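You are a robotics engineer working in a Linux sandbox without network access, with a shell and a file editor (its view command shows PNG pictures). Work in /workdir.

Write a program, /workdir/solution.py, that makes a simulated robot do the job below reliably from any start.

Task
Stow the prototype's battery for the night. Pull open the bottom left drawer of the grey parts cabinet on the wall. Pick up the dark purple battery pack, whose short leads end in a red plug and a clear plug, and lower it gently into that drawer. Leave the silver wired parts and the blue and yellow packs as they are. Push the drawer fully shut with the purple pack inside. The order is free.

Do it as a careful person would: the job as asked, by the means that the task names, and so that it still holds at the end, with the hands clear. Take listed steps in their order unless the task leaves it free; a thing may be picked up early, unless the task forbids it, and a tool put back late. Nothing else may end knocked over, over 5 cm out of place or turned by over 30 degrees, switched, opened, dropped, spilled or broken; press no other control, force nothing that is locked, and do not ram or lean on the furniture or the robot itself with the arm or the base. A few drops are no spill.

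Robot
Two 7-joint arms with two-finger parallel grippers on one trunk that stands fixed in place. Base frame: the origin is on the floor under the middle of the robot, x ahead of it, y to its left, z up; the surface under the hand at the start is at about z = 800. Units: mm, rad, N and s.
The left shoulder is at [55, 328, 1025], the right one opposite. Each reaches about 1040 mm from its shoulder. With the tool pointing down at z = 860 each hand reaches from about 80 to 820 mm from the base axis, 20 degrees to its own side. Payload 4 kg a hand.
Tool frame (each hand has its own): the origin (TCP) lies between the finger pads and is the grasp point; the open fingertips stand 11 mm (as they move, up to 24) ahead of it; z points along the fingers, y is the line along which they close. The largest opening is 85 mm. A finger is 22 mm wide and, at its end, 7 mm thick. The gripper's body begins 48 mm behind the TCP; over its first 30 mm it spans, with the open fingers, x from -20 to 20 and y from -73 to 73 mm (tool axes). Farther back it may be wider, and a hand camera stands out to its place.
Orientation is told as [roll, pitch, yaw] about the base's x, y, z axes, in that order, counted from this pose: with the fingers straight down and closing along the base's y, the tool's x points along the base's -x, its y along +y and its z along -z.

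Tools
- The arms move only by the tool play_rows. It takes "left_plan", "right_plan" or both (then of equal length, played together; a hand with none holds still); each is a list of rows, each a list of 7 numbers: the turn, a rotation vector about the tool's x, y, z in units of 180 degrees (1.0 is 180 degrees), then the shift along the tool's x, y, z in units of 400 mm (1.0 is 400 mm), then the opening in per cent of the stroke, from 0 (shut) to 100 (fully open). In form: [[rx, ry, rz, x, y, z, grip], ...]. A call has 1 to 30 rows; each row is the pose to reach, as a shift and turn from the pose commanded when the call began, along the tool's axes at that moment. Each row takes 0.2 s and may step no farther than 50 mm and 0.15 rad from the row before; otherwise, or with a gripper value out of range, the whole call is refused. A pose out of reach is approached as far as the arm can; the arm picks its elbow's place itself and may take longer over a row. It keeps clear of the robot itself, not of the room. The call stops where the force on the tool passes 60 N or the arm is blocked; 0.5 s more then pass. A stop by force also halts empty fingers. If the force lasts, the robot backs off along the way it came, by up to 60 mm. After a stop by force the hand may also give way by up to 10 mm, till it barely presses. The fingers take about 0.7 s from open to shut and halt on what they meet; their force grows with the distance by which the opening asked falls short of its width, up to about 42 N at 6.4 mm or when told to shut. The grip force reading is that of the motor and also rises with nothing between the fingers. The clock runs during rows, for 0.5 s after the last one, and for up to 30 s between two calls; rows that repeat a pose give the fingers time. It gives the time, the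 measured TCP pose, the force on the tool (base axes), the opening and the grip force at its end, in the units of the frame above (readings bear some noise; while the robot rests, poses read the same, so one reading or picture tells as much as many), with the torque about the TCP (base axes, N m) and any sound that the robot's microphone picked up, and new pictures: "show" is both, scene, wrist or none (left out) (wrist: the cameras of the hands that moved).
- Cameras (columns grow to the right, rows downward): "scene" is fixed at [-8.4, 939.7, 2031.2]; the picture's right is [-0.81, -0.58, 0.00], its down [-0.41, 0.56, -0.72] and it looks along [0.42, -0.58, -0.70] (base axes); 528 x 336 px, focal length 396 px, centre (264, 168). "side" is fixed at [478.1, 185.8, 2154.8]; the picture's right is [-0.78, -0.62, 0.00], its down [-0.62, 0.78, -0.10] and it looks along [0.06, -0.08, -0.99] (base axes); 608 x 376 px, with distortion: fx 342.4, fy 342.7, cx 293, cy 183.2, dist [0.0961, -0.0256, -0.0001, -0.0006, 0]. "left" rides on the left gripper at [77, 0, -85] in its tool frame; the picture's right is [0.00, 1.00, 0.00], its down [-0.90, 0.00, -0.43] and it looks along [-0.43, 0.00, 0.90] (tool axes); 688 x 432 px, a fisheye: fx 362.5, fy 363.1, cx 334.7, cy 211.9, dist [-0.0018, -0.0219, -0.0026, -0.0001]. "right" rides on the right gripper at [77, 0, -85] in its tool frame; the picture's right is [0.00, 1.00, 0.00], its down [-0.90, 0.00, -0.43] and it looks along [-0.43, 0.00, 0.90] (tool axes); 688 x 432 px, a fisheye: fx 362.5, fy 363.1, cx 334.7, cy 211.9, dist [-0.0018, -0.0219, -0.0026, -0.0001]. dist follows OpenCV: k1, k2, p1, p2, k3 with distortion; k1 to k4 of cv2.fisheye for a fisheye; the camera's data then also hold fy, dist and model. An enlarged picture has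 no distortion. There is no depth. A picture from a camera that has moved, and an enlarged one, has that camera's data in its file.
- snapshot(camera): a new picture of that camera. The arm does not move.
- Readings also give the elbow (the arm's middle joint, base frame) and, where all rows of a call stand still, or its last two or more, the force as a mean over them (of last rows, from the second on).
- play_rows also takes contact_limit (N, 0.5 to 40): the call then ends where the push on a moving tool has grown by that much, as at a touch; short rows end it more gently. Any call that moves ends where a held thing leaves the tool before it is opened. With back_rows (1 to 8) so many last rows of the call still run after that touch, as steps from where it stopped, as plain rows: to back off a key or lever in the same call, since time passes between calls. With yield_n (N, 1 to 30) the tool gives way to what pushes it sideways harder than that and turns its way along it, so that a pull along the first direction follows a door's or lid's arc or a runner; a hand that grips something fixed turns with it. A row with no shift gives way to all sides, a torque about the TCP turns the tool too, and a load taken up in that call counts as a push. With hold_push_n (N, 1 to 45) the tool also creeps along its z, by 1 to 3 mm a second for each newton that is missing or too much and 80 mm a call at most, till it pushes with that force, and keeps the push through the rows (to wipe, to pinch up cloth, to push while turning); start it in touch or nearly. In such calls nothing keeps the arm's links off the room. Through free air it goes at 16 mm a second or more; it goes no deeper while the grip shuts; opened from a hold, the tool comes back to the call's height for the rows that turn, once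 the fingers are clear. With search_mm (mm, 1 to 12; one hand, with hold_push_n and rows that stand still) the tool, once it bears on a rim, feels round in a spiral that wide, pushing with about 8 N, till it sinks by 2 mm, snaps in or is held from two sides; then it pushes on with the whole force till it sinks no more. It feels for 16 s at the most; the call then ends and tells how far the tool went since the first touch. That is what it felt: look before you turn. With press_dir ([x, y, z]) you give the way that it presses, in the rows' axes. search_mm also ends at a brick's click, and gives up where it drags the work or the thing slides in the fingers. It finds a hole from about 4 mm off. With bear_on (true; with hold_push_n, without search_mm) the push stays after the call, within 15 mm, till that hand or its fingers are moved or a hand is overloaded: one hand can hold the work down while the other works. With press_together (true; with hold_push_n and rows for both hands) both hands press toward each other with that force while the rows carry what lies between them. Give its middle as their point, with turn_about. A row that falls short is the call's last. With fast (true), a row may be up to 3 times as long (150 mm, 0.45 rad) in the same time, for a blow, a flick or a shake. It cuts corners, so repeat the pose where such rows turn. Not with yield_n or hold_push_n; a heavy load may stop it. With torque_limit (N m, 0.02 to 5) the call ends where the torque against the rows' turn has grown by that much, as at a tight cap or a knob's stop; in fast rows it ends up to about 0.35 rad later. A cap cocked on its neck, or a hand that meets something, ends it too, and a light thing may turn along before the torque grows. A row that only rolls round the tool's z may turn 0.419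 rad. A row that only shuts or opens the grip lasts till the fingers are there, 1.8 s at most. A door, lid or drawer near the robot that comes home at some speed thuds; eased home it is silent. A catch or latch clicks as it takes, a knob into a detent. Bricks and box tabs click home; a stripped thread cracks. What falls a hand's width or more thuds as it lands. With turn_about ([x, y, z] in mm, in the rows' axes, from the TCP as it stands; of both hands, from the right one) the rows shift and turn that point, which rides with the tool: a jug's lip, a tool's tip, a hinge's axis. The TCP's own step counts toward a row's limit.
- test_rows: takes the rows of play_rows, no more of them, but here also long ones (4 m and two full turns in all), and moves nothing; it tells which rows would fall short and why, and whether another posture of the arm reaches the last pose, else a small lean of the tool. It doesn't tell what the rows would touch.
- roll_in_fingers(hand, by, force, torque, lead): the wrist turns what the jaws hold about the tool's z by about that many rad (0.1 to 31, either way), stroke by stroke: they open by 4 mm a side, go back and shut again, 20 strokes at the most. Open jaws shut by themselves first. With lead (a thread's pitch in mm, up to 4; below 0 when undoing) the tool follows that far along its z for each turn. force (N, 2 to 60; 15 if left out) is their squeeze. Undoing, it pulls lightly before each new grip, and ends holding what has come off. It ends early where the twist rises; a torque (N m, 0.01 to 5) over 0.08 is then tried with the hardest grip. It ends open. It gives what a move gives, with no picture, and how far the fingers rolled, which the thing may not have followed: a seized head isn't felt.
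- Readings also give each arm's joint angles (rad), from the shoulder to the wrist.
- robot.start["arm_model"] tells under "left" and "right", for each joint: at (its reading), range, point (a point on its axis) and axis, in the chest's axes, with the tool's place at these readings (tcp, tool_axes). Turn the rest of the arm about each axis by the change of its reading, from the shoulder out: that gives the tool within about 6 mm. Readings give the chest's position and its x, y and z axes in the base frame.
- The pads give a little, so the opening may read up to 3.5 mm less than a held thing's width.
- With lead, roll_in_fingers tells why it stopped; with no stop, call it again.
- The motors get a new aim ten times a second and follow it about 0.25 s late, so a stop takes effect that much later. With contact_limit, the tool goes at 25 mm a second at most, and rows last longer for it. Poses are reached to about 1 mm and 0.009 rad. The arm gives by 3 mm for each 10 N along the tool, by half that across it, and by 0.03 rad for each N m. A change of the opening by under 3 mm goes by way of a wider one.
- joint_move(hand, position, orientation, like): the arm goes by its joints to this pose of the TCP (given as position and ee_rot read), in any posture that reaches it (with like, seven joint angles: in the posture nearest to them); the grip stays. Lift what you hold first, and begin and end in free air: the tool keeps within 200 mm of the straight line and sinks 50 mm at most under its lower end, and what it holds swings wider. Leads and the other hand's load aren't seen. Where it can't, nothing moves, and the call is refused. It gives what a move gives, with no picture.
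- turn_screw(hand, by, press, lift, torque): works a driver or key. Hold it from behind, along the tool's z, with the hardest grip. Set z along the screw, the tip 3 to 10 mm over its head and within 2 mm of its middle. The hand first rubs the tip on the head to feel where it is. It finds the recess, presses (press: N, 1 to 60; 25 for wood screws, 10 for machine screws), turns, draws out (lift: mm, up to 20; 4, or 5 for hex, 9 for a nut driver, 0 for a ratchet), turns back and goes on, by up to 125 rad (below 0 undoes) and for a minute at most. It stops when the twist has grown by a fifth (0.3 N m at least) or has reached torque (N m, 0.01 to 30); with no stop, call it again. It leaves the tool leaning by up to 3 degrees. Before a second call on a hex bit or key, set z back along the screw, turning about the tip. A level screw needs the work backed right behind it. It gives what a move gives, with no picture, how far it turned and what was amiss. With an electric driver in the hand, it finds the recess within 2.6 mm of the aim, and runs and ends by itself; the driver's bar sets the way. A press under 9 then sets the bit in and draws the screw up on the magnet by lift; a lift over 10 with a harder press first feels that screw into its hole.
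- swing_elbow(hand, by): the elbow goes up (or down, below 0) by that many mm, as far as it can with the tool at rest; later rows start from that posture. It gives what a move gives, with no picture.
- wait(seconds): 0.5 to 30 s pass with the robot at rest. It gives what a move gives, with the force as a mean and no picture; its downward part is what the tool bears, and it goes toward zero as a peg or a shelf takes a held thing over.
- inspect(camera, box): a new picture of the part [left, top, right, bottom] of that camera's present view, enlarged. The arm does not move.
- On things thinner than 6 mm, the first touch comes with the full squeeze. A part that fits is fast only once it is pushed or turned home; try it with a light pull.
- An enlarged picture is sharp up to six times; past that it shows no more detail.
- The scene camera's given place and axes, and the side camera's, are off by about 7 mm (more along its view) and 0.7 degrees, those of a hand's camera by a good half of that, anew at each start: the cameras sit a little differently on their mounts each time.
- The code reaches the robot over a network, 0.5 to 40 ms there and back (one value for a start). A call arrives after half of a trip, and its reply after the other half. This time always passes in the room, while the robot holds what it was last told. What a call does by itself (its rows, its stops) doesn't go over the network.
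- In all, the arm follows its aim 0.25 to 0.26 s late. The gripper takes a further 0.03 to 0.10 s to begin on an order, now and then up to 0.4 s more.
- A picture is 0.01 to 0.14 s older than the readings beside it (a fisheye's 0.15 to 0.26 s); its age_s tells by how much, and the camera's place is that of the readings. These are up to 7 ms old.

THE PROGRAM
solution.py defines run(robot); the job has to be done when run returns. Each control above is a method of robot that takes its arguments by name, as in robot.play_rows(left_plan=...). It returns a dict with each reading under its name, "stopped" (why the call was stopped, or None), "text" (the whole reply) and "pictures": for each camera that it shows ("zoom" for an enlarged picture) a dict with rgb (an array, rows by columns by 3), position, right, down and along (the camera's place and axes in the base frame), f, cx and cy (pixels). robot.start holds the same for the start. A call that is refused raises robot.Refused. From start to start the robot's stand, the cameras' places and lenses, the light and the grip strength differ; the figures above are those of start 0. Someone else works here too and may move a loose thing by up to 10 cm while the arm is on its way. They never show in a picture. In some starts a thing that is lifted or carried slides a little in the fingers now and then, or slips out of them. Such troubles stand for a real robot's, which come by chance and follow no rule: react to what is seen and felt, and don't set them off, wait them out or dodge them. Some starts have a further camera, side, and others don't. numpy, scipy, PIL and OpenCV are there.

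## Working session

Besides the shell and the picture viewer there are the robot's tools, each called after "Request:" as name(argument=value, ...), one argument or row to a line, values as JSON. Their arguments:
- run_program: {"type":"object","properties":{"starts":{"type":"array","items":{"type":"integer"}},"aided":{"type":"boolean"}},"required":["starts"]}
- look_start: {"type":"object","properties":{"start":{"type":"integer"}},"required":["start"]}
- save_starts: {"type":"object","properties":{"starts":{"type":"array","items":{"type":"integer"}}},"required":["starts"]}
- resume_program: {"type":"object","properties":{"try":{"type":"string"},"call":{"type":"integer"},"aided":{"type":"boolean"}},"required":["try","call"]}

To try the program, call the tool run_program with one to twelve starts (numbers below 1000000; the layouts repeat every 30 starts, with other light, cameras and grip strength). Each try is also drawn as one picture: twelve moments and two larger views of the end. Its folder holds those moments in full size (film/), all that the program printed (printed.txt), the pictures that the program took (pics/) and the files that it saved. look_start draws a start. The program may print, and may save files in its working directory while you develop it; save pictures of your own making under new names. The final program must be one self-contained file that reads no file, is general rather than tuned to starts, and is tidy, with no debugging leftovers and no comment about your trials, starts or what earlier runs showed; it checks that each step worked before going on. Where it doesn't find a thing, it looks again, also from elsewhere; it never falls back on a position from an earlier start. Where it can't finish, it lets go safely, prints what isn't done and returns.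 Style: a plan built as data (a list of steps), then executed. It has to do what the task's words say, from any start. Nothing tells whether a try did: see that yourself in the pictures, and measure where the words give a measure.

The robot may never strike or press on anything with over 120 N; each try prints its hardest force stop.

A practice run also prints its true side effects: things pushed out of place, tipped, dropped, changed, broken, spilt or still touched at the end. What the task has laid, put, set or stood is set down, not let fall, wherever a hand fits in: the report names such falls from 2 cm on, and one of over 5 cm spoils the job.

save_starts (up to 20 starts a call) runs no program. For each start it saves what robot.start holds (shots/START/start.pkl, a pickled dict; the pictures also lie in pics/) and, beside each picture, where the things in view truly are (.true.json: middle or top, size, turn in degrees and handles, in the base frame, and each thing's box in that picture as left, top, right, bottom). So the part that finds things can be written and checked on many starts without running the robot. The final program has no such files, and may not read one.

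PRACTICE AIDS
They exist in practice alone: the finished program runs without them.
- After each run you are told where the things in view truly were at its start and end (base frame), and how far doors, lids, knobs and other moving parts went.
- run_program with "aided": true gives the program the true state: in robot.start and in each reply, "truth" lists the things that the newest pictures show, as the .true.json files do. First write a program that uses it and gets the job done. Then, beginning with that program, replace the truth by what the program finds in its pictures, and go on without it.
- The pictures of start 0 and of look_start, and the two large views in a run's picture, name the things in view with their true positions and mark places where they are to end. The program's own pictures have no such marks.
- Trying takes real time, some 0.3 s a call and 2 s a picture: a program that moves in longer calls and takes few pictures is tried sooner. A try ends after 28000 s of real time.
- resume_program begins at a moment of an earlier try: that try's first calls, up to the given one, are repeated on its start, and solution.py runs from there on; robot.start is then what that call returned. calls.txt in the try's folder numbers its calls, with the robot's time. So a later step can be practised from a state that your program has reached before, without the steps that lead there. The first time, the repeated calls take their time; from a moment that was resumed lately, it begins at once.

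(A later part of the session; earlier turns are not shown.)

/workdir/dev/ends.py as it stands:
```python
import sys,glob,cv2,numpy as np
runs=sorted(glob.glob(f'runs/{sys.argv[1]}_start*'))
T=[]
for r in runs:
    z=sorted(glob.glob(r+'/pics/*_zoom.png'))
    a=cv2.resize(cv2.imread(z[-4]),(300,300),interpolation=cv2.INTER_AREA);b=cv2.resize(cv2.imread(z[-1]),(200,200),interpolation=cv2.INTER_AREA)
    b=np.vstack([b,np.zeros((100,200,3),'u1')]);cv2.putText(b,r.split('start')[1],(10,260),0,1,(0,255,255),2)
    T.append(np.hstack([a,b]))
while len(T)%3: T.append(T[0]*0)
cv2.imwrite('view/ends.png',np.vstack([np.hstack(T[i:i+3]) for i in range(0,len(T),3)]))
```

Request:
run_program(
  starts=[5000,5001,5002,5003,5004,5005,5006,5007,5008,5009,5010,5011],
)

```text
start 5000: the program ran to its end; ended at 266 s after 135 calls; force stops 0; side effects: none; picture: runs/046_start5000/film.png
truly, at the start (base frame, mm): bottom left parts cabinet drawer middle [955.0, 76.0, 1089.0], slid to 0.0 (shut 0.0, open 125.0); purple battery pack middle [619.0, 605.0, 843.0], turned -88.0 degrees; bottom left parts cabinet drawer inside top [956.0, 76.0, 1072.0], turned -90.0 degrees; blue spare pack middle [620.0, 205.0, 808.0], turned 0.0 degrees; red battery plug middle [608.0, 541.0, 846.0], turned 162.0 degrees; parts dish middle [600.0, -295.0, 821.0], turned -90.0 degrees; steel charging tray middle [715.0, 278.0, 809.0], turned -90.0 degrees; red spare pack lead middle [686.0, 211.0, 803.0]; yellow spare pack middle [620.0, 135.0, 808.0], turned 0.0 degrees; black spare pack lead middle [686.0, 199.0, 803.0]; red pack lead middle [625.0, 598.0, 852.0]; black pack lead middle [624.0, 598.0, 851.0]; bare spare frame middle [534.0, -130.0, 801.0], turned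 -20.0 degrees; sleeved voltage regulator middle [645.0, 605.0, 840.0], turned -90.0 degrees; red spare pack lead middle [686.0, 141.0, 803.0]; axle carrier middle [626.0, 607.0, 823.0], turned -89.0 degrees
truly, at the end (base frame, mm): bottom left parts cabinet drawer middle [955.0, 76.0, 1089.0], slid to -0.0 (shut 0.0, open 125.0); purple battery pack middle [963.0, 69.0, 1086.0], turned -28.0 degrees; blue spare pack middle [620.0, 205.0, 808.0], turned 0.0 degrees; parts dish middle [600.0, -295.0, 821.0], turned -90.0 degrees; steel charging tray middle [715.0, 278.0, 809.0], turned -90.0 degrees; red spare pack lead middle [686.0, 211.0, 803.0]; yellow spare pack middle [620.0, 135.0, 808.0], turned 0.0 degrees; black spare pack lead middle [686.0, 199.0, 803.0]; bare spare frame middle [534.0, -130.0, 801.0], turned -20.0 degrees; blue spare pack's plug middle [729.0, 205.0, 802.0], turned -90.0 degrees; sleeved voltage regulator middle [645.0, 606.0, 840.0], turned -91.0 degrees; red spare pack lead middle [686.0, 141.0, 803.0]; black spare pack lead middle [686.0, 129.0, 803.0]; axle carrier middle [627.0, 608.0, 823.0], turned -88.0 degrees; yellow spare pack's plug middle [729.0, 135.0, 802.0], turned -90.0 degrees
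truly, parts that move: bottom left parts cabinet drawer slides from 0 (shut) to 125 (open) mm: 0 at the start, 0 to 124.8 on the way, -0 at the end; programmer start key slides from 0 (shut) to 2 (open) mm: -0 at the start, -0 to -0 on the way, -0 at the end; sensor tester start key slides from 0 (shut) to 2 (open) mm: -0 at the start, -0 to -0 on the way, -0 at the end; sensor tester press arm turns from 0 (shut) to 100 (open) degrees: 100 at the start, 100 to 100 on the way, 100 at the end; bottom second parts cabinet drawer slides from 0 (shut) to 125 (open) mm: 0 at the start, 0 to 0 on the way, 0 at the end; third second parts cabinet drawer slides from 0 (shut) to 125 (open) mm: 0 at the start, 0 to 0 on the way, 0 at the end; third left parts cabinet drawer slides from 0 (shut) to 125 (open) mm: 0 at the start, 0 to 0 on the way, 0 at the end; second left parts cabinet drawer slides from 0 (shut) to 125 (open) mm: 0 at the start, 0 to 0 on the way, 0 at the end
The purple pack is in the bottom left drawer, and the drawer is shut.

start 5001: the program ran to its end; ended at 253 s after 116 calls; force stops 0; side effects: none; picture: runs/046_start5001/film.png
truly, at the start (base frame, mm): bottom left parts cabinet drawer middle [955.0, 76.0, 1089.0], slid to 0.0 (shut 0.0, open 125.0); purple battery pack middle [619.0, 605.0, 843.0], turned -88.0 degrees; bottom left parts cabinet drawer inside top [956.0, 76.0, 1072.0], turned -90.0 degrees; parts dish middle [600.0, -295.0, 821.0], turned -90.0 degrees; bare spare frame middle [534.0, -130.0, 801.0], turned -20.0 degrees; red battery plug middle [608.0, 541.0, 846.0], turned 162.0 degrees; blue spare pack middle [620.0, 205.0, 808.0], turned 0.0 degrees
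truly, at the end (base frame, mm): bottom left parts cabinet drawer middle [955.0, 76.0, 1089.0], slid to -0.0 (shut 0.0, open 125.0); purple battery pack middle [959.0, 65.0, 1086.0], turned -30.0 degrees; parts dish middle [600.0, -295.0, 821.0], turned -90.0 degrees; bare spare frame middle [534.0, -130.0, 801.0], turned -20.0 degrees; blue spare pack middle [620.0, 205.0, 808.0], turned 0.0 degrees
truly, parts that move: bottom left parts cabinet drawer slides from 0 (shut) to 125 (open) mm: 0 at the start, 0 to 124.8 on the way, -0 at the end; parts scale tare button slides from 0 (shut) to 2 (open) mm: -0 at the start, -0 to -0 on the way, -0 at the end; programmer start key slides from 0 (shut) to 2 (open) mm: -0 at the start, -0 to -0 on the way, -0 at the end; programmer press arm turns from 0 (shut) to 100 (open) degrees: 100 at the start, 100 to 100 on the way, 100 at the end; third third parts cabinet drawer slides from 0 (shut) to 125 (open) mm: 0 at the start, 0 to 0 on the way, 0 at the end; bottom third parts cabinet drawer slides from 0 (shut) to 125 (open) mm: 0 at the start, 0 to 0 on the way, 0 at the end; sensor tester start key slides from 0 (shut) to 2 (open) mm: -0 at the start, -0 to -0 on the way, -0 at the end; third right parts cabinet drawer slides from 0 (shut) to 125 (open) mm: 0 at the start, 0 to 0 on the way, 0 at the end
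The purple pack is in the bottom left drawer, and the drawer is shut.

start 5002: the program ran to its end; ended at 244 s after 116 calls; force stops 0; side effects: none; picture: runs/046_start5002/film.png
truly, at the start (base frame, mm): bottom left parts cabinet drawer middle [955.0, 76.0, 1089.0], slid to 0.0 (shut 0.0, open 125.0); purple battery pack middle [619.0, 605.0, 843.0], turned -88.0 degrees; bottom left parts cabinet drawer inside top [956.0, 76.0, 1072.0], turned -90.0 degrees; parts dish middle [600.0, -295.0, 821.0], turned -90.0 degrees; bare spare frame middle [534.0, -130.0, 801.0], turned -20.0 degrees; red battery plug middle [608.0, 541.0, 846.0], turned 162.0 degrees; blue spare pack middle [620.0, 205.0, 808.0], turned 0.0 degrees
truly, at the end (base frame, mm): bottom left parts cabinet drawer middle [955.0, 76.0, 1089.0], slid to -0.0 (shut 0.0, open 125.0); purple battery pack middle [960.0, 67.0, 1086.0], turned -27.0 degrees; parts dish middle [600.0, -295.0, 821.0], turned -90.0 degrees; bare spare frame middle [534.0, -130.0, 801.0], turned -20.0 degrees; blue spare pack middle [620.0, 205.0, 808.0], turned 0.0 degrees
truly, parts that move: bottom left parts cabinet drawer slides from 0 (shut) to 125 (open) mm: 0 at the start, 0 to 124.8 on the way, -0 at the end; parts scale tare button slides from 0 (shut) to 2 (open) mm: -0 at the start, -0 to -0 on the way, -0 at the end; programmer press arm turns from 0 (shut) to 100 (open) degrees: 100 at the start, 100 to 100 on the way, 100 at the end; third third parts cabinet drawer slides from 0 (shut) to 125 (open) mm: 0 at the start, 0 to 0 on the way, 0 at the end; bottom third parts cabinet drawer slides from 0 (shut) to 125 (open) mm: 0 at the start, 0 to 0 on the way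, 0 at the end; third right parts cabinet drawer slides from 0 (shut) to 125 (open) mm: 0 at the start, 0 to 0 on the way, 0 at the end; bottom right parts cabinet drawer slides from 0 (shut) to 125 (open) mm: 0 at the start, 0 to 0 on the way, 0 at the end; programmer start key slides from 0 (shut) to 2 (open) mm: -0 at the start, -0 to -0 on the way, -0 at the end
The purple pack is in the bottom left drawer, and the drawer is shut.

start 5003: the program ran to its end; ended at 252 s after 115 calls; force stops 0; side effects: none; picture: runs/046_start5003/film.png
truly, at the start (base frame, mm): bottom left parts cabinet drawer middle [955.0, 76.0, 1089.0], slid to 0.0 (shut 0.0, open 125.0); purple battery pack middle [619.0, 605.0, 843.0], turned -88.0 degrees; bottom left parts cabinet drawer inside top [956.0, 76.0, 1072.0], turned -90.0 degrees; parts dish middle [600.0, -295.0, 821.0], turned -90.0 degrees; bare spare frame middle [534.0, -130.0, 801.0], turned -20.0 degrees; red battery plug middle [608.0, 541.0, 846.0], turned 162.0 degrees; blue spare pack middle [620.0, 205.0, 808.0], turned 0.0 degrees
truly, at the end (base frame, mm): bottom left parts cabinet drawer middle [955.0, 76.0, 1089.0], slid to -0.0 (shut 0.0, open 125.0); purple battery pack middle [960.0, 65.0, 1086.0], turned -30.0 degrees; parts dish middle [600.0, -295.0, 821.0], turned -90.0 degrees; bare spare frame middle [534.0, -130.0, 801.0], turned -20.0 degrees; blue spare pack middle [620.0, 205.0, 808.0], turned 0.0 degrees
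truly, parts that move: bottom left parts cabinet drawer slides from 0 (shut) to 125 (open) mm: 0 at the start, 0 to 124.8 on the way, -0 at the end; parts scale tare button slides from 0 (shut) to 2 (open) mm: -0 at the start, -0 to -0 on the way, -0 at the end; programmer press arm turns from 0 (shut) to 100 (open) degrees: 100 at the start, 100 to 100 on the way, 100 at the end; third third parts cabinet drawer slides from 0 (shut) to 125 (open) mm: 0 at the start, 0 to 0 on the way, 0 at the end; bottom third parts cabinet drawer slides from 0 (shut) to 125 (open) mm: 0 at the start, 0 to 0 on the way, 0 at the end; third right parts cabinet drawer slides from 0 (shut) to 125 (open) mm: 0 at the start, 0 to 0 on the way, 0 at the end; second third parts cabinet drawer slides from 0 (shut) to 125 (open) mm: 0 at the start, 0 to 0 on the way, 0 at the end; bottom right parts cabinet drawer slides from 0 (shut) to 125 (open) mm: 0 at the start, 0 to 0 on the way, 0 at the end
The purple pack is in the bottom left drawer, and the drawer is shut.

start 5004: the program ran to its end; ended at 275 s after 131 calls; force stops 0; side effects: none; picture: runs/046_start5004/film.png
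truly, at the start (base frame, mm): bottom left parts cabinet drawer middle [955.0, 76.0, 1089.0], slid to 0.0 (shut 0.0, open 125.0); purple battery pack middle [619.0, 605.0, 843.0], turned -88.0 degrees; bottom left parts cabinet drawer inside top [956.0, 76.0, 1072.0], turned -90.0 degrees; parts dish middle [600.0, -295.0, 821.0], turned -90.0 degrees; bare spare frame middle [534.0, -130.0, 801.0], turned -20.0 degrees; red battery plug middle [608.0, 541.0, 846.0], turned 162.0 degrees; blue spare pack middle [620.0, 205.0, 808.0], turned 0.0 degrees
truly, at the end (base frame, mm): bottom left parts cabinet drawer middle [955.0, 76.0, 1089.0], slid to 0.0 (shut 0.0, open 125.0); purple battery pack middle [958.0, 66.0, 1082.0], turned -28.0 degrees; parts dish middle [600.0, -295.0, 821.0], turned -90.0 degrees; bare spare frame middle [534.0, -130.0, 801.0], turned -20.0 degrees; blue spare pack middle [620.0, 205.0, 808.0], turned 0.0 degrees
truly, parts that move: bottom left parts cabinet drawer slides from 0 (shut) to 125 (open) mm: 0 at the start, 0 to 124.8 on the way, 0 at the end; parts scale tare button slides from 0 (shut) to 2 (open) mm: -0 at the start, -0 to -0 on the way, -0 at the end; programmer press arm turns from 0 (shut) to 100 (open) degrees: 100 at the start, 100 to 100 on the way, 100 at the end; third third parts cabinet drawer slides from 0 (shut) to 125 (open) mm: 0 at the start, 0 to 0 on the way, 0 at the end; bottom third parts cabinet drawer slides from 0 (shut) to 125 (open) mm: 0 at the start, 0 to 0 on the way, 0 at the end; third right parts cabinet drawer slides from 0 (shut) to 125 (open) mm: 0 at the start, 0 to 0 on the way, 0 at the end; second third parts cabinet drawer slides from 0 (shut) to 125 (open) mm: 0 at the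 start, 0 to 0 on the way, 0 at the end; programmer start key slides from 0 (shut) to 2 (open) mm: -0 at the start, -0 to -0 on the way, -0 at the end
The purple pack is in the bottom left drawer, and the drawer is shut.

start 5005: the program ran to its end; ended at 248 s after 115 calls; force stops 0; side effects: none; picture: runs/046_start5005/film.png
truly, at the start (base frame, mm): bottom left parts cabinet drawer middle [955.0, 76.0, 1089.0], slid to 0.0 (shut 0.0, open 125.0); purple battery pack middle [619.0, 605.0, 843.0], turned -88.0 degrees; bottom left parts cabinet drawer inside top [956.0, 76.0, 1072.0], turned -90.0 degrees; parts dish middle [600.0, -295.0, 821.0], turned -90.0 degrees; bare spare frame middle [534.0, -130.0, 801.0], turned -20.0 degrees; red battery plug middle [608.0, 541.0, 846.0], turned 162.0 degrees; blue spare pack middle [620.0, 205.0, 808.0], turned 0.0 degrees
truly, at the end (base frame, mm): bottom left parts cabinet drawer middle [955.0, 76.0, 1089.0], slid to -0.0 (shut 0.0, open 125.0); purple battery pack middle [961.0, 64.0, 1086.0], turned -20.0 degrees; parts dish middle [600.0, -295.0, 821.0], turned -90.0 degrees; bare spare frame middle [534.0, -130.0, 801.0], turned -20.0 degrees; blue spare pack middle [620.0, 205.0, 808.0], turned 0.0 degrees
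truly, parts that move: bottom left parts cabinet drawer slides from 0 (shut) to 125 (open) mm: 0 at the start, 0 to 124.8 on the way, -0 at the end; parts scale tare button slides from 0 (shut) to 2 (open) mm: -0 at the start, -0 to -0 on the way, -0 at the end; programmer press arm turns from 0 (shut) to 100 (open) degrees: 100 at the start, 100 to 100 on the way, 100 at the end; third third parts cabinet drawer slides from 0 (shut) to 125 (open) mm: 0 at the start, 0 to 0 on the way, 0 at the end; bottom third parts cabinet drawer slides from 0 (shut) to 125 (open) mm: 0 at the start, 0 to 0 on the way, 0 at the end; third right parts cabinet drawer slides from 0 (shut) to 125 (open) mm: 0 at the start, 0 to 0 on the way, 0 at the end; bottom right parts cabinet drawer slides from 0 (shut) to 125 (open) mm: 0 at the start, 0 to 0 on the way, 0 at the end; programmer start key slides from 0 (shut) to 2 (open) mm: -0 at the start, -0 to -0 on the way, -0 at the end
The purple pack is in the bottom left drawer, and the drawer is shut.

start 5006: the program ran to its end; ended at 264 s after 133 calls; force stops 0; side effects: none; picture: runs/046_start5006/film.png
truly, at the start (base frame, mm): bottom left parts cabinet drawer middle [955.0, 76.0, 1089.0], slid to 0.0 (shut 0.0, open 125.0); purple battery pack middle [619.0, 605.0, 843.0], turned -88.0 degrees; bottom left parts cabinet drawer inside top [956.0, 76.0, 1072.0], turned -90.0 degrees; parts dish middle [600.0, -295.0, 821.0], turned -90.0 degrees; bare spare frame middle [534.0, -130.0, 801.0], turned -20.0 degrees; red battery plug middle [608.0, 541.0, 846.0], turned 162.0 degrees; blue spare pack middle [620.0, 205.0, 808.0], turned 0.0 degrees
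truly, at the end (base frame, mm): bottom left parts cabinet drawer middle [955.0, 76.0, 1089.0], slid to -0.0 (shut 0.0, open 125.0); purple battery pack middle [963.0, 67.0, 1086.0], turned -28.0 degrees; parts dish middle [600.0, -295.0, 821.0], turned -90.0 degrees; bare spare frame middle [534.0, -130.0, 801.0], turned -20.0 degrees; blue spare pack middle [620.0, 205.0, 808.0], turned 0.0 degrees
truly, parts that move: bottom left parts cabinet drawer slides from 0 (shut) to 125 (open) mm: 0 at the start, 0 to 124.8 on the way, -0 at the end; parts scale tare button slides from 0 (shut) to 2 (open) mm: -0 at the start, -0 to -0 on the way, -0 at the end; programmer start key slides from 0 (shut) to 2 (open) mm: -0 at the start, -0 to -0 on the way, -0 at the end; programmer press arm turns from 0 (shut) to 100 (open) degrees: 100 at the start, 100 to 100 on the way, 100 at the end; third third parts cabinet drawer slides from 0 (shut) to 125 (open) mm: 0 at the start, 0 to 0 on the way, 0 at the end; bottom third parts cabinet drawer slides from 0 (shut) to 125 (open) mm: 0 at the start, 0 to 0 on the way, 0 at the end; third right parts cabinet drawer slides from 0 (shut) to 125 (open) mm: 0 at the start, 0 to 0 on the way, 0 at the end; sensor tester start key slides from 0 (shut) to 2 (open) mm: -0 at the start, -0 to -0 on the way, -0 at the end
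The purple pack is in the bottom left drawer, and the drawer is shut.

start 5007: the program ran to its end; ended at 248 s after 116 calls; force stops 0; side effects: none; picture: runs/046_start5007/film.png
truly, at the start (base frame, mm): bottom left parts cabinet drawer middle [955.0, 76.0, 1089.0], slid to 0.0 (shut 0.0, open 125.0); purple battery pack middle [619.0, 605.0, 843.0], turned -88.0 degrees; bottom left parts cabinet drawer inside top [956.0, 76.0, 1072.0], turned -90.0 degrees; parts dish middle [600.0, -295.0, 821.0], turned -90.0 degrees; bare spare frame middle [534.0, -130.0, 801.0], turned -20.0 degrees; red battery plug middle [608.0, 541.0, 846.0], turned 162.0 degrees; blue spare pack middle [620.0, 205.0, 808.0], turned 0.0 degrees
truly, at the end (base frame, mm): bottom left parts cabinet drawer middle [955.0, 76.0, 1089.0], slid to 0.2 (shut 0.0, open 125.0); purple battery pack middle [958.0, 68.0, 1086.0], turned -24.0 degrees; parts dish middle [600.0, -295.0, 821.0], turned -90.0 degrees; bare spare frame middle [534.0, -130.0, 801.0], turned -20.0 degrees; blue spare pack middle [620.0, 205.0, 808.0], turned 0.0 degrees
truly, parts that move: bottom left parts cabinet drawer slides from 0 (shut) to 125 (open) mm: 0 at the start, 0 to 124.8 on the way, 0.2 at the end; parts scale tare button slides from 0 (shut) to 2 (open) mm: -0 at the start, -0 to -0 on the way, -0 at the end; programmer press arm turns from 0 (shut) to 100 (open) degrees: 100 at the start, 100 to 100 on the way, 100 at the end; third third parts cabinet drawer slides from 0 (shut) to 125 (open) mm: 0 at the start, 0 to 0 on the way, 0 at the end; bottom third parts cabinet drawer slides from 0 (shut) to 125 (open) mm: 0 at the start, 0 to 0 on the way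, 0 at the end; third right parts cabinet drawer slides from 0 (shut) to 125 (open) mm: 0 at the start, 0 to 0 on the way, 0 at the end; bottom right parts cabinet drawer slides from 0 (shut) to 125 (open) mm: 0 at the start, 0 to 0 on the way, 0 at the end; programmer start key slides from 0 (shut) to 2 (open) mm: -0 at the start, -0 to -0 on the way, -0 at the end
The purple pack is in the bottom left drawer, and the drawer is shut.

start 5008: the program ran to its end; ended at 247 s after 115 calls; force stops 0; side effects: none; picture: runs/046_start5008/film.png
truly, at the start (base frame, mm): bottom left parts cabinet drawer middle [955.0, 76.0, 1089.0], slid to 0.0 (shut 0.0, open 125.0); purple battery pack middle [619.0, 605.0, 843.0], turned -88.0 degrees; bottom left parts cabinet drawer inside top [956.0, 76.0, 1072.0], turned -90.0 degrees; parts dish middle [600.0, -295.0, 821.0], turned -90.0 degrees; bare spare frame middle [534.0, -130.0, 801.0], turned -20.0 degrees; red battery plug middle [608.0, 541.0, 846.0], turned 162.0 degrees; blue spare pack middle [620.0, 205.0, 808.0], turned 0.0 degrees
truly, at the end (base frame, mm): bottom left parts cabinet drawer middle [955.0, 76.0, 1089.0], slid to 0.1 (shut 0.0, open 125.0); purple battery pack middle [963.0, 70.0, 1086.0], turned -28.0 degrees; parts dish middle [600.0, -295.0, 821.0], turned -90.0 degrees; bare spare frame middle [534.0, -130.0, 801.0], turned -20.0 degrees; blue spare pack middle [620.0, 205.0, 808.0], turned 0.0 degrees
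truly, parts that move: bottom left parts cabinet drawer slides from 0 (shut) to 125 (open) mm: 0 at the start, 0 to 124.8 on the way, 0.1 at the end; parts scale tare button slides from 0 (shut) to 2 (open) mm: -0 at the start, -0 to -0 on the way, -0 at the end; programmer press arm turns from 0 (shut) to 100 (open) degrees: 100 at the start, 100 to 100 on the way, 100 at the end; third third parts cabinet drawer slides from 0 (shut) to 125 (open) mm: 0 at the start, 0 to 0 on the way, 0 at the end; bottom third parts cabinet drawer slides from 0 (shut) to 125 (open) mm: 0 at the start, 0 to 0 on the way, 0 at the end; third right parts cabinet drawer slides from 0 (shut) to 125 (open) mm: 0 at the start, 0 to 0 on the way, 0 at the end; second third parts cabinet drawer slides from 0 (shut) to 125 (open) mm: 0 at the start, 0 to 0 on the way, 0 at the end; bottom right parts cabinet drawer slides from 0 (shut) to 125 (open) mm: 0 at the start, 0 to 0 on the way, 0 at the end
The purple pack is in the bottom left drawer, and the drawer is shut.

start 5009: the program ran to its end; ended at 247 s after 115 calls; force stops 0; side effects: none; picture: runs/046_start5009/film.png
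truly, at the start (base frame, mm): bottom left parts cabinet drawer middle [955.0, 76.0, 1089.0], slid to 0.0 (shut 0.0, open 125.0); purple battery pack middle [619.0, 605.0, 843.0], turned -88.0 degrees; bottom left parts cabinet drawer inside top [956.0, 76.0, 1072.0], turned -90.0 degrees; parts dish middle [600.0, -295.0, 821.0], turned -90.0 degrees; bare spare frame middle [534.0, -130.0, 801.0], turned -20.0 degrees; red battery plug middle [608.0, 541.0, 846.0], turned 162.0 degrees; blue spare pack middle [620.0, 205.0, 808.0], turned 0.0 degrees
truly, at the end (base frame, mm): bottom left parts cabinet drawer middle [955.0, 76.0, 1089.0], slid to -0.0 (shut 0.0, open 125.0); purple battery pack middle [958.0, 66.0, 1086.0], turned -26.0 degrees; parts dish middle [600.0, -295.0, 821.0], turned -90.0 degrees; bare spare frame middle [534.0, -130.0, 801.0], turned -20.0 degrees; blue spare pack middle [620.0, 205.0, 808.0], turned 0.0 degrees
truly, parts that move: bottom left parts cabinet drawer slides from 0 (shut) to 125 (open) mm: 0 at the start, 0 to 124.8 on the way, -0 at the end; parts scale tare button slides from 0 (shut) to 2 (open) mm: -0 at the start, -0 to -0 on the way, -0 at the end; programmer press arm turns from 0 (shut) to 100 (open) degrees: 100 at the start, 100 to 100 on the way, 100 at the end; third third parts cabinet drawer slides from 0 (shut) to 125 (open) mm: 0 at the start, 0 to 0 on the way, 0 at the end; bottom third parts cabinet drawer slides from 0 (shut) to 125 (open) mm: 0 at the start, 0 to 0 on the way, 0 at the end; programmer start key slides from 0 (shut) to 2 (open) mm: -0 at the start, -0 to -0 on the way, -0 at the end; sensor tester start key slides from 0 (shut) to 2 (open) mm: -0 at the start, -0 to -0 on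 the way, -0 at the end; sensor tester press arm turns from 0 (shut) to 100 (open) degrees: 100 at the start, 100 to 100 on the way, 100 at the end
The purple pack is in the bottom left drawer, and the drawer is shut.

start 5010: the program ran to its end; ended at 253 s after 117 calls; force stops 0; side effects: none; picture: runs/046_start5010/film.png
truly, at the start (base frame, mm): bottom left parts cabinet drawer middle [955.0, 76.0, 1089.0], slid to 0.0 (shut 0.0, open 125.0); purple battery pack middle [619.0, 605.0, 843.0], turned -88.0 degrees; bottom left parts cabinet drawer inside top [956.0, 76.0, 1072.0], turned -90.0 degrees; parts dish middle [600.0, -295.0, 821.0], turned -90.0 degrees; bare spare frame middle [534.0, -130.0, 801.0], turned -20.0 degrees; red battery plug middle [608.0, 541.0, 846.0], turned 162.0 degrees; blue spare pack middle [620.0, 205.0, 808.0], turned 0.0 degrees
truly, at the end (base frame, mm): bottom left parts cabinet drawer middle [955.0, 76.0, 1089.0], slid to -0.0 (shut 0.0, open 125.0); purple battery pack middle [960.0, 70.0, 1086.0], turned -27.0 degrees; parts dish middle [600.0, -295.0, 821.0], turned -90.0 degrees; bare spare frame middle [534.0, -130.0, 801.0], turned -20.0 degrees; blue spare pack middle [620.0, 205.0, 808.0], turned 0.0 degrees
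truly, parts that move: bottom left parts cabinet drawer slides from 0 (shut) to 125 (open) mm: 0 at the start, 0 to 124.8 on the way, -0 at the end; parts scale tare button slides from 0 (shut) to 2 (open) mm: -0 at the start, -0 to -0 on the way, -0 at the end; programmer start key slides from 0 (shut) to 2 (open) mm: -0 at the start, -0 to -0 on the way, -0 at the end; programmer press arm turns from 0 (shut) to 100 (open) degrees: 100 at the start, 100 to 100 on the way, 100 at the end; third third parts cabinet drawer slides from 0 (shut) to 125 (open) mm: 0 at the start, 0 to 0 on the way, 0 at the end; bottom third parts cabinet drawer slides from 0 (shut) to 125 (open) mm: 0 at the start, 0 to 0 on the way, 0 at the end; third right parts cabinet drawer slides from 0 (shut) to 125 (open) mm: 0 at the start, 0 to 0 on the way, 0 at the end; sensor tester start key slides from 0 (shut) to 2 (open) mm: -0 at the start, -0 to -0 on the way, -0 at the end
The purple pack is in the bottom left drawer, and the drawer is shut.

start 5011: the program ran to its end; ended at 246 s after 116 calls; force stops 0; side effects: none; picture: runs/046_start5011/film.png
truly, at the start (base frame, mm): bottom left parts cabinet drawer middle [955.0, 76.0, 1089.0], slid to 0.0 (shut 0.0, open 125.0); purple battery pack middle [619.0, 605.0, 843.0], turned -88.0 degrees; bottom left parts cabinet drawer inside top [956.0, 76.0, 1072.0], turned -90.0 degrees; parts dish middle [600.0, -295.0, 821.0], turned -90.0 degrees; bare spare frame middle [534.0, -130.0, 801.0], turned -20.0 degrees; red battery plug middle [608.0, 541.0, 846.0], turned 162.0 degrees; blue spare pack middle [620.0, 205.0, 808.0], turned 0.0 degrees
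truly, at the end (base frame, mm): bottom left parts cabinet drawer middle [955.0, 76.0, 1089.0], slid to 0.0 (shut 0.0, open 125.0); purple battery pack middle [959.0, 69.0, 1086.0], turned -28.0 degrees; parts dish middle [600.0, -295.0, 821.0], turned -90.0 degrees; bare spare frame middle [534.0, -130.0, 801.0], turned -20.0 degrees; blue spare pack middle [620.0, 205.0, 808.0], turned 0.0 degrees
truly, parts that move: bottom left parts cabinet drawer slides from 0 (shut) to 125 (open) mm: 0 at the start, 0 to 124.8 on the way, 0 at the end; parts scale tare button slides from 0 (shut) to 2 (open) mm: -0 at the start, -0 to -0 on the way, -0 at the end; programmer start key slides from 0 (shut) to 2 (open) mm: -0 at the start, -0 to -0 on the way, -0 at the end; programmer press arm turns from 0 (shut) to 100 (open) degrees: 100 at the start, 100 to 100 on the way, 100 at the end; third third parts cabinet drawer slides from 0 (shut) to 125 (open) mm: 0 at the start, 0 to 0 on the way, 0 at the end; bottom third parts cabinet drawer slides from 0 (shut) to 125 (open) mm: 0 at the start, 0 to 0 on the way, 0 at the end; third right parts cabinet drawer slides from 0 (shut) to 125 (open) mm: 0 at the start, 0 to 0 on the way, 0 at the end; sensor tester start key slides from 0 (shut) to 2 (open) mm: -0 at the start, -0 to -0 on the way, -0 at the end
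The purple pack is in the bottom left drawer, and the drawer is shut.
```

```bash
cd /workdir && python dev/ends.py 046 && cmp solution.py dev/final_044.py && echo same
```

```text
same
```

View /workdir/view/ends.png

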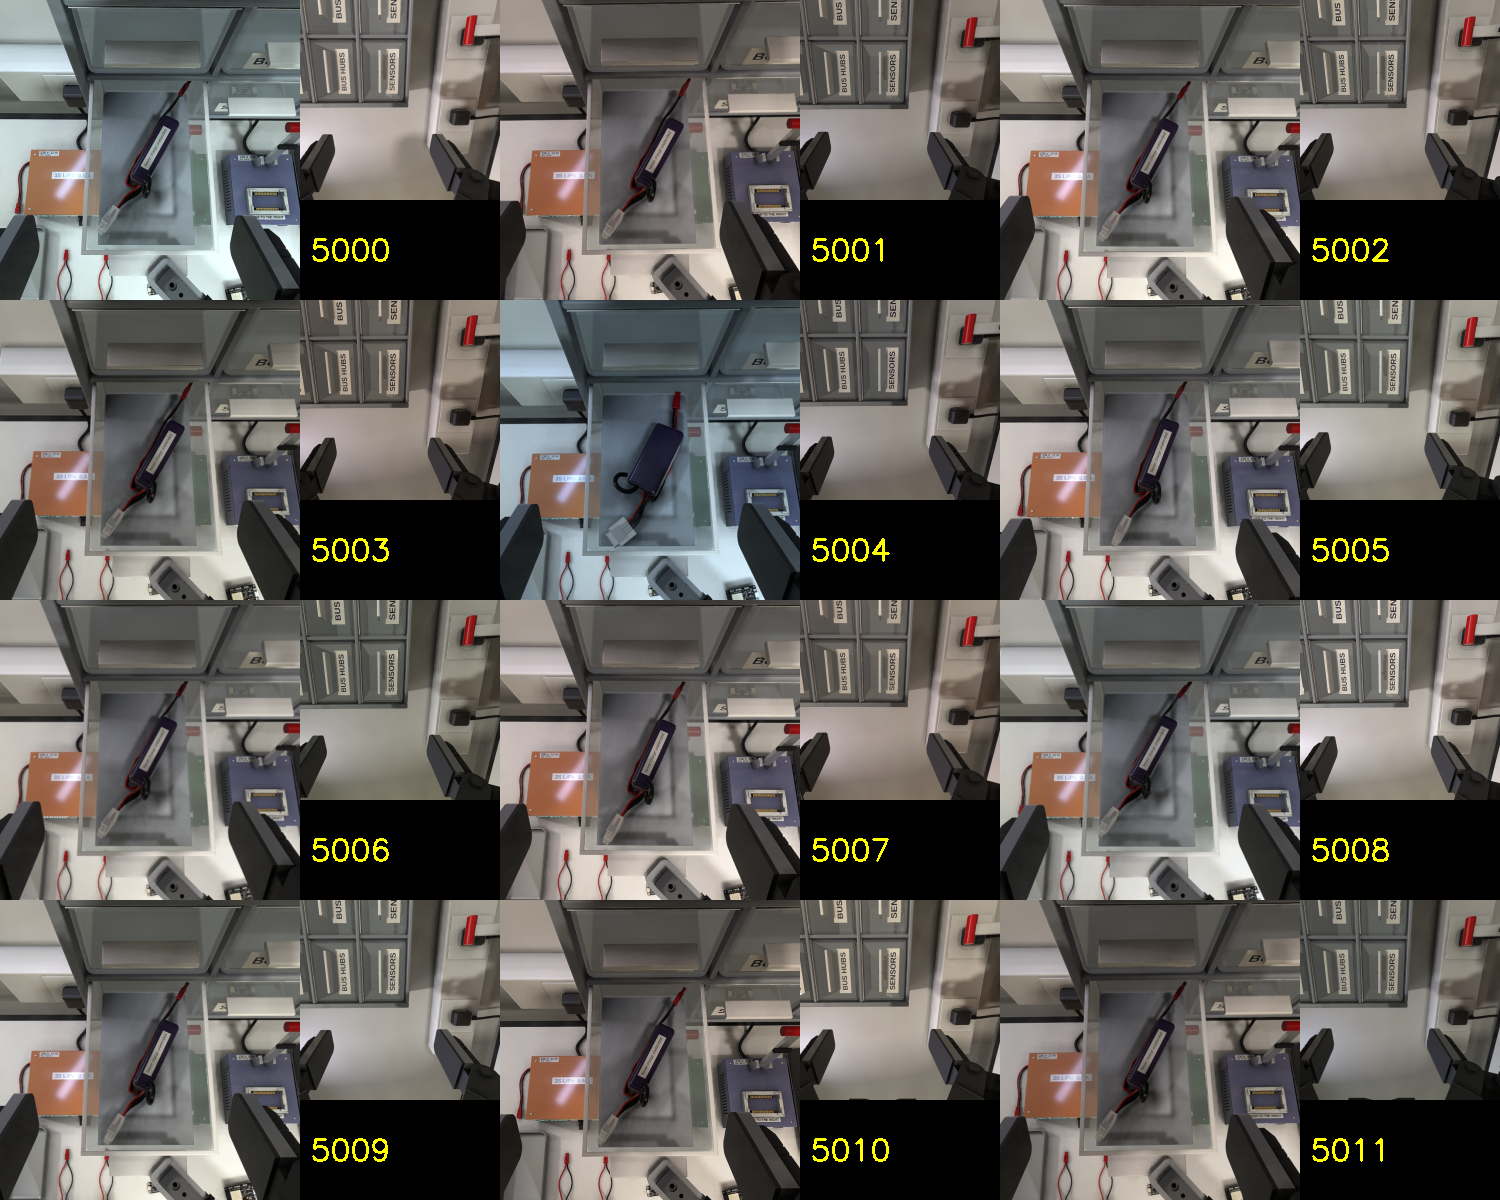

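```bash
cd /workdir && cmp solution.py dev/final_044.py && echo identical && python3 -m py_compile solution.py && echo compiles && wc -l solution.py && grep -nE "open\(|truth|pickle|imwrite|\.save\(" solution.py; echo done
```

```text
identical
compiles
1369 solution.py
851:    def drawer_is_open(self):
968:        if not (stopped and self.drawer_is_open()):
1089:        if pack is None and self.drawer_is_open():
1220:        if not (self.pack_is_ready() and self.drawer_is_open()):
done
```

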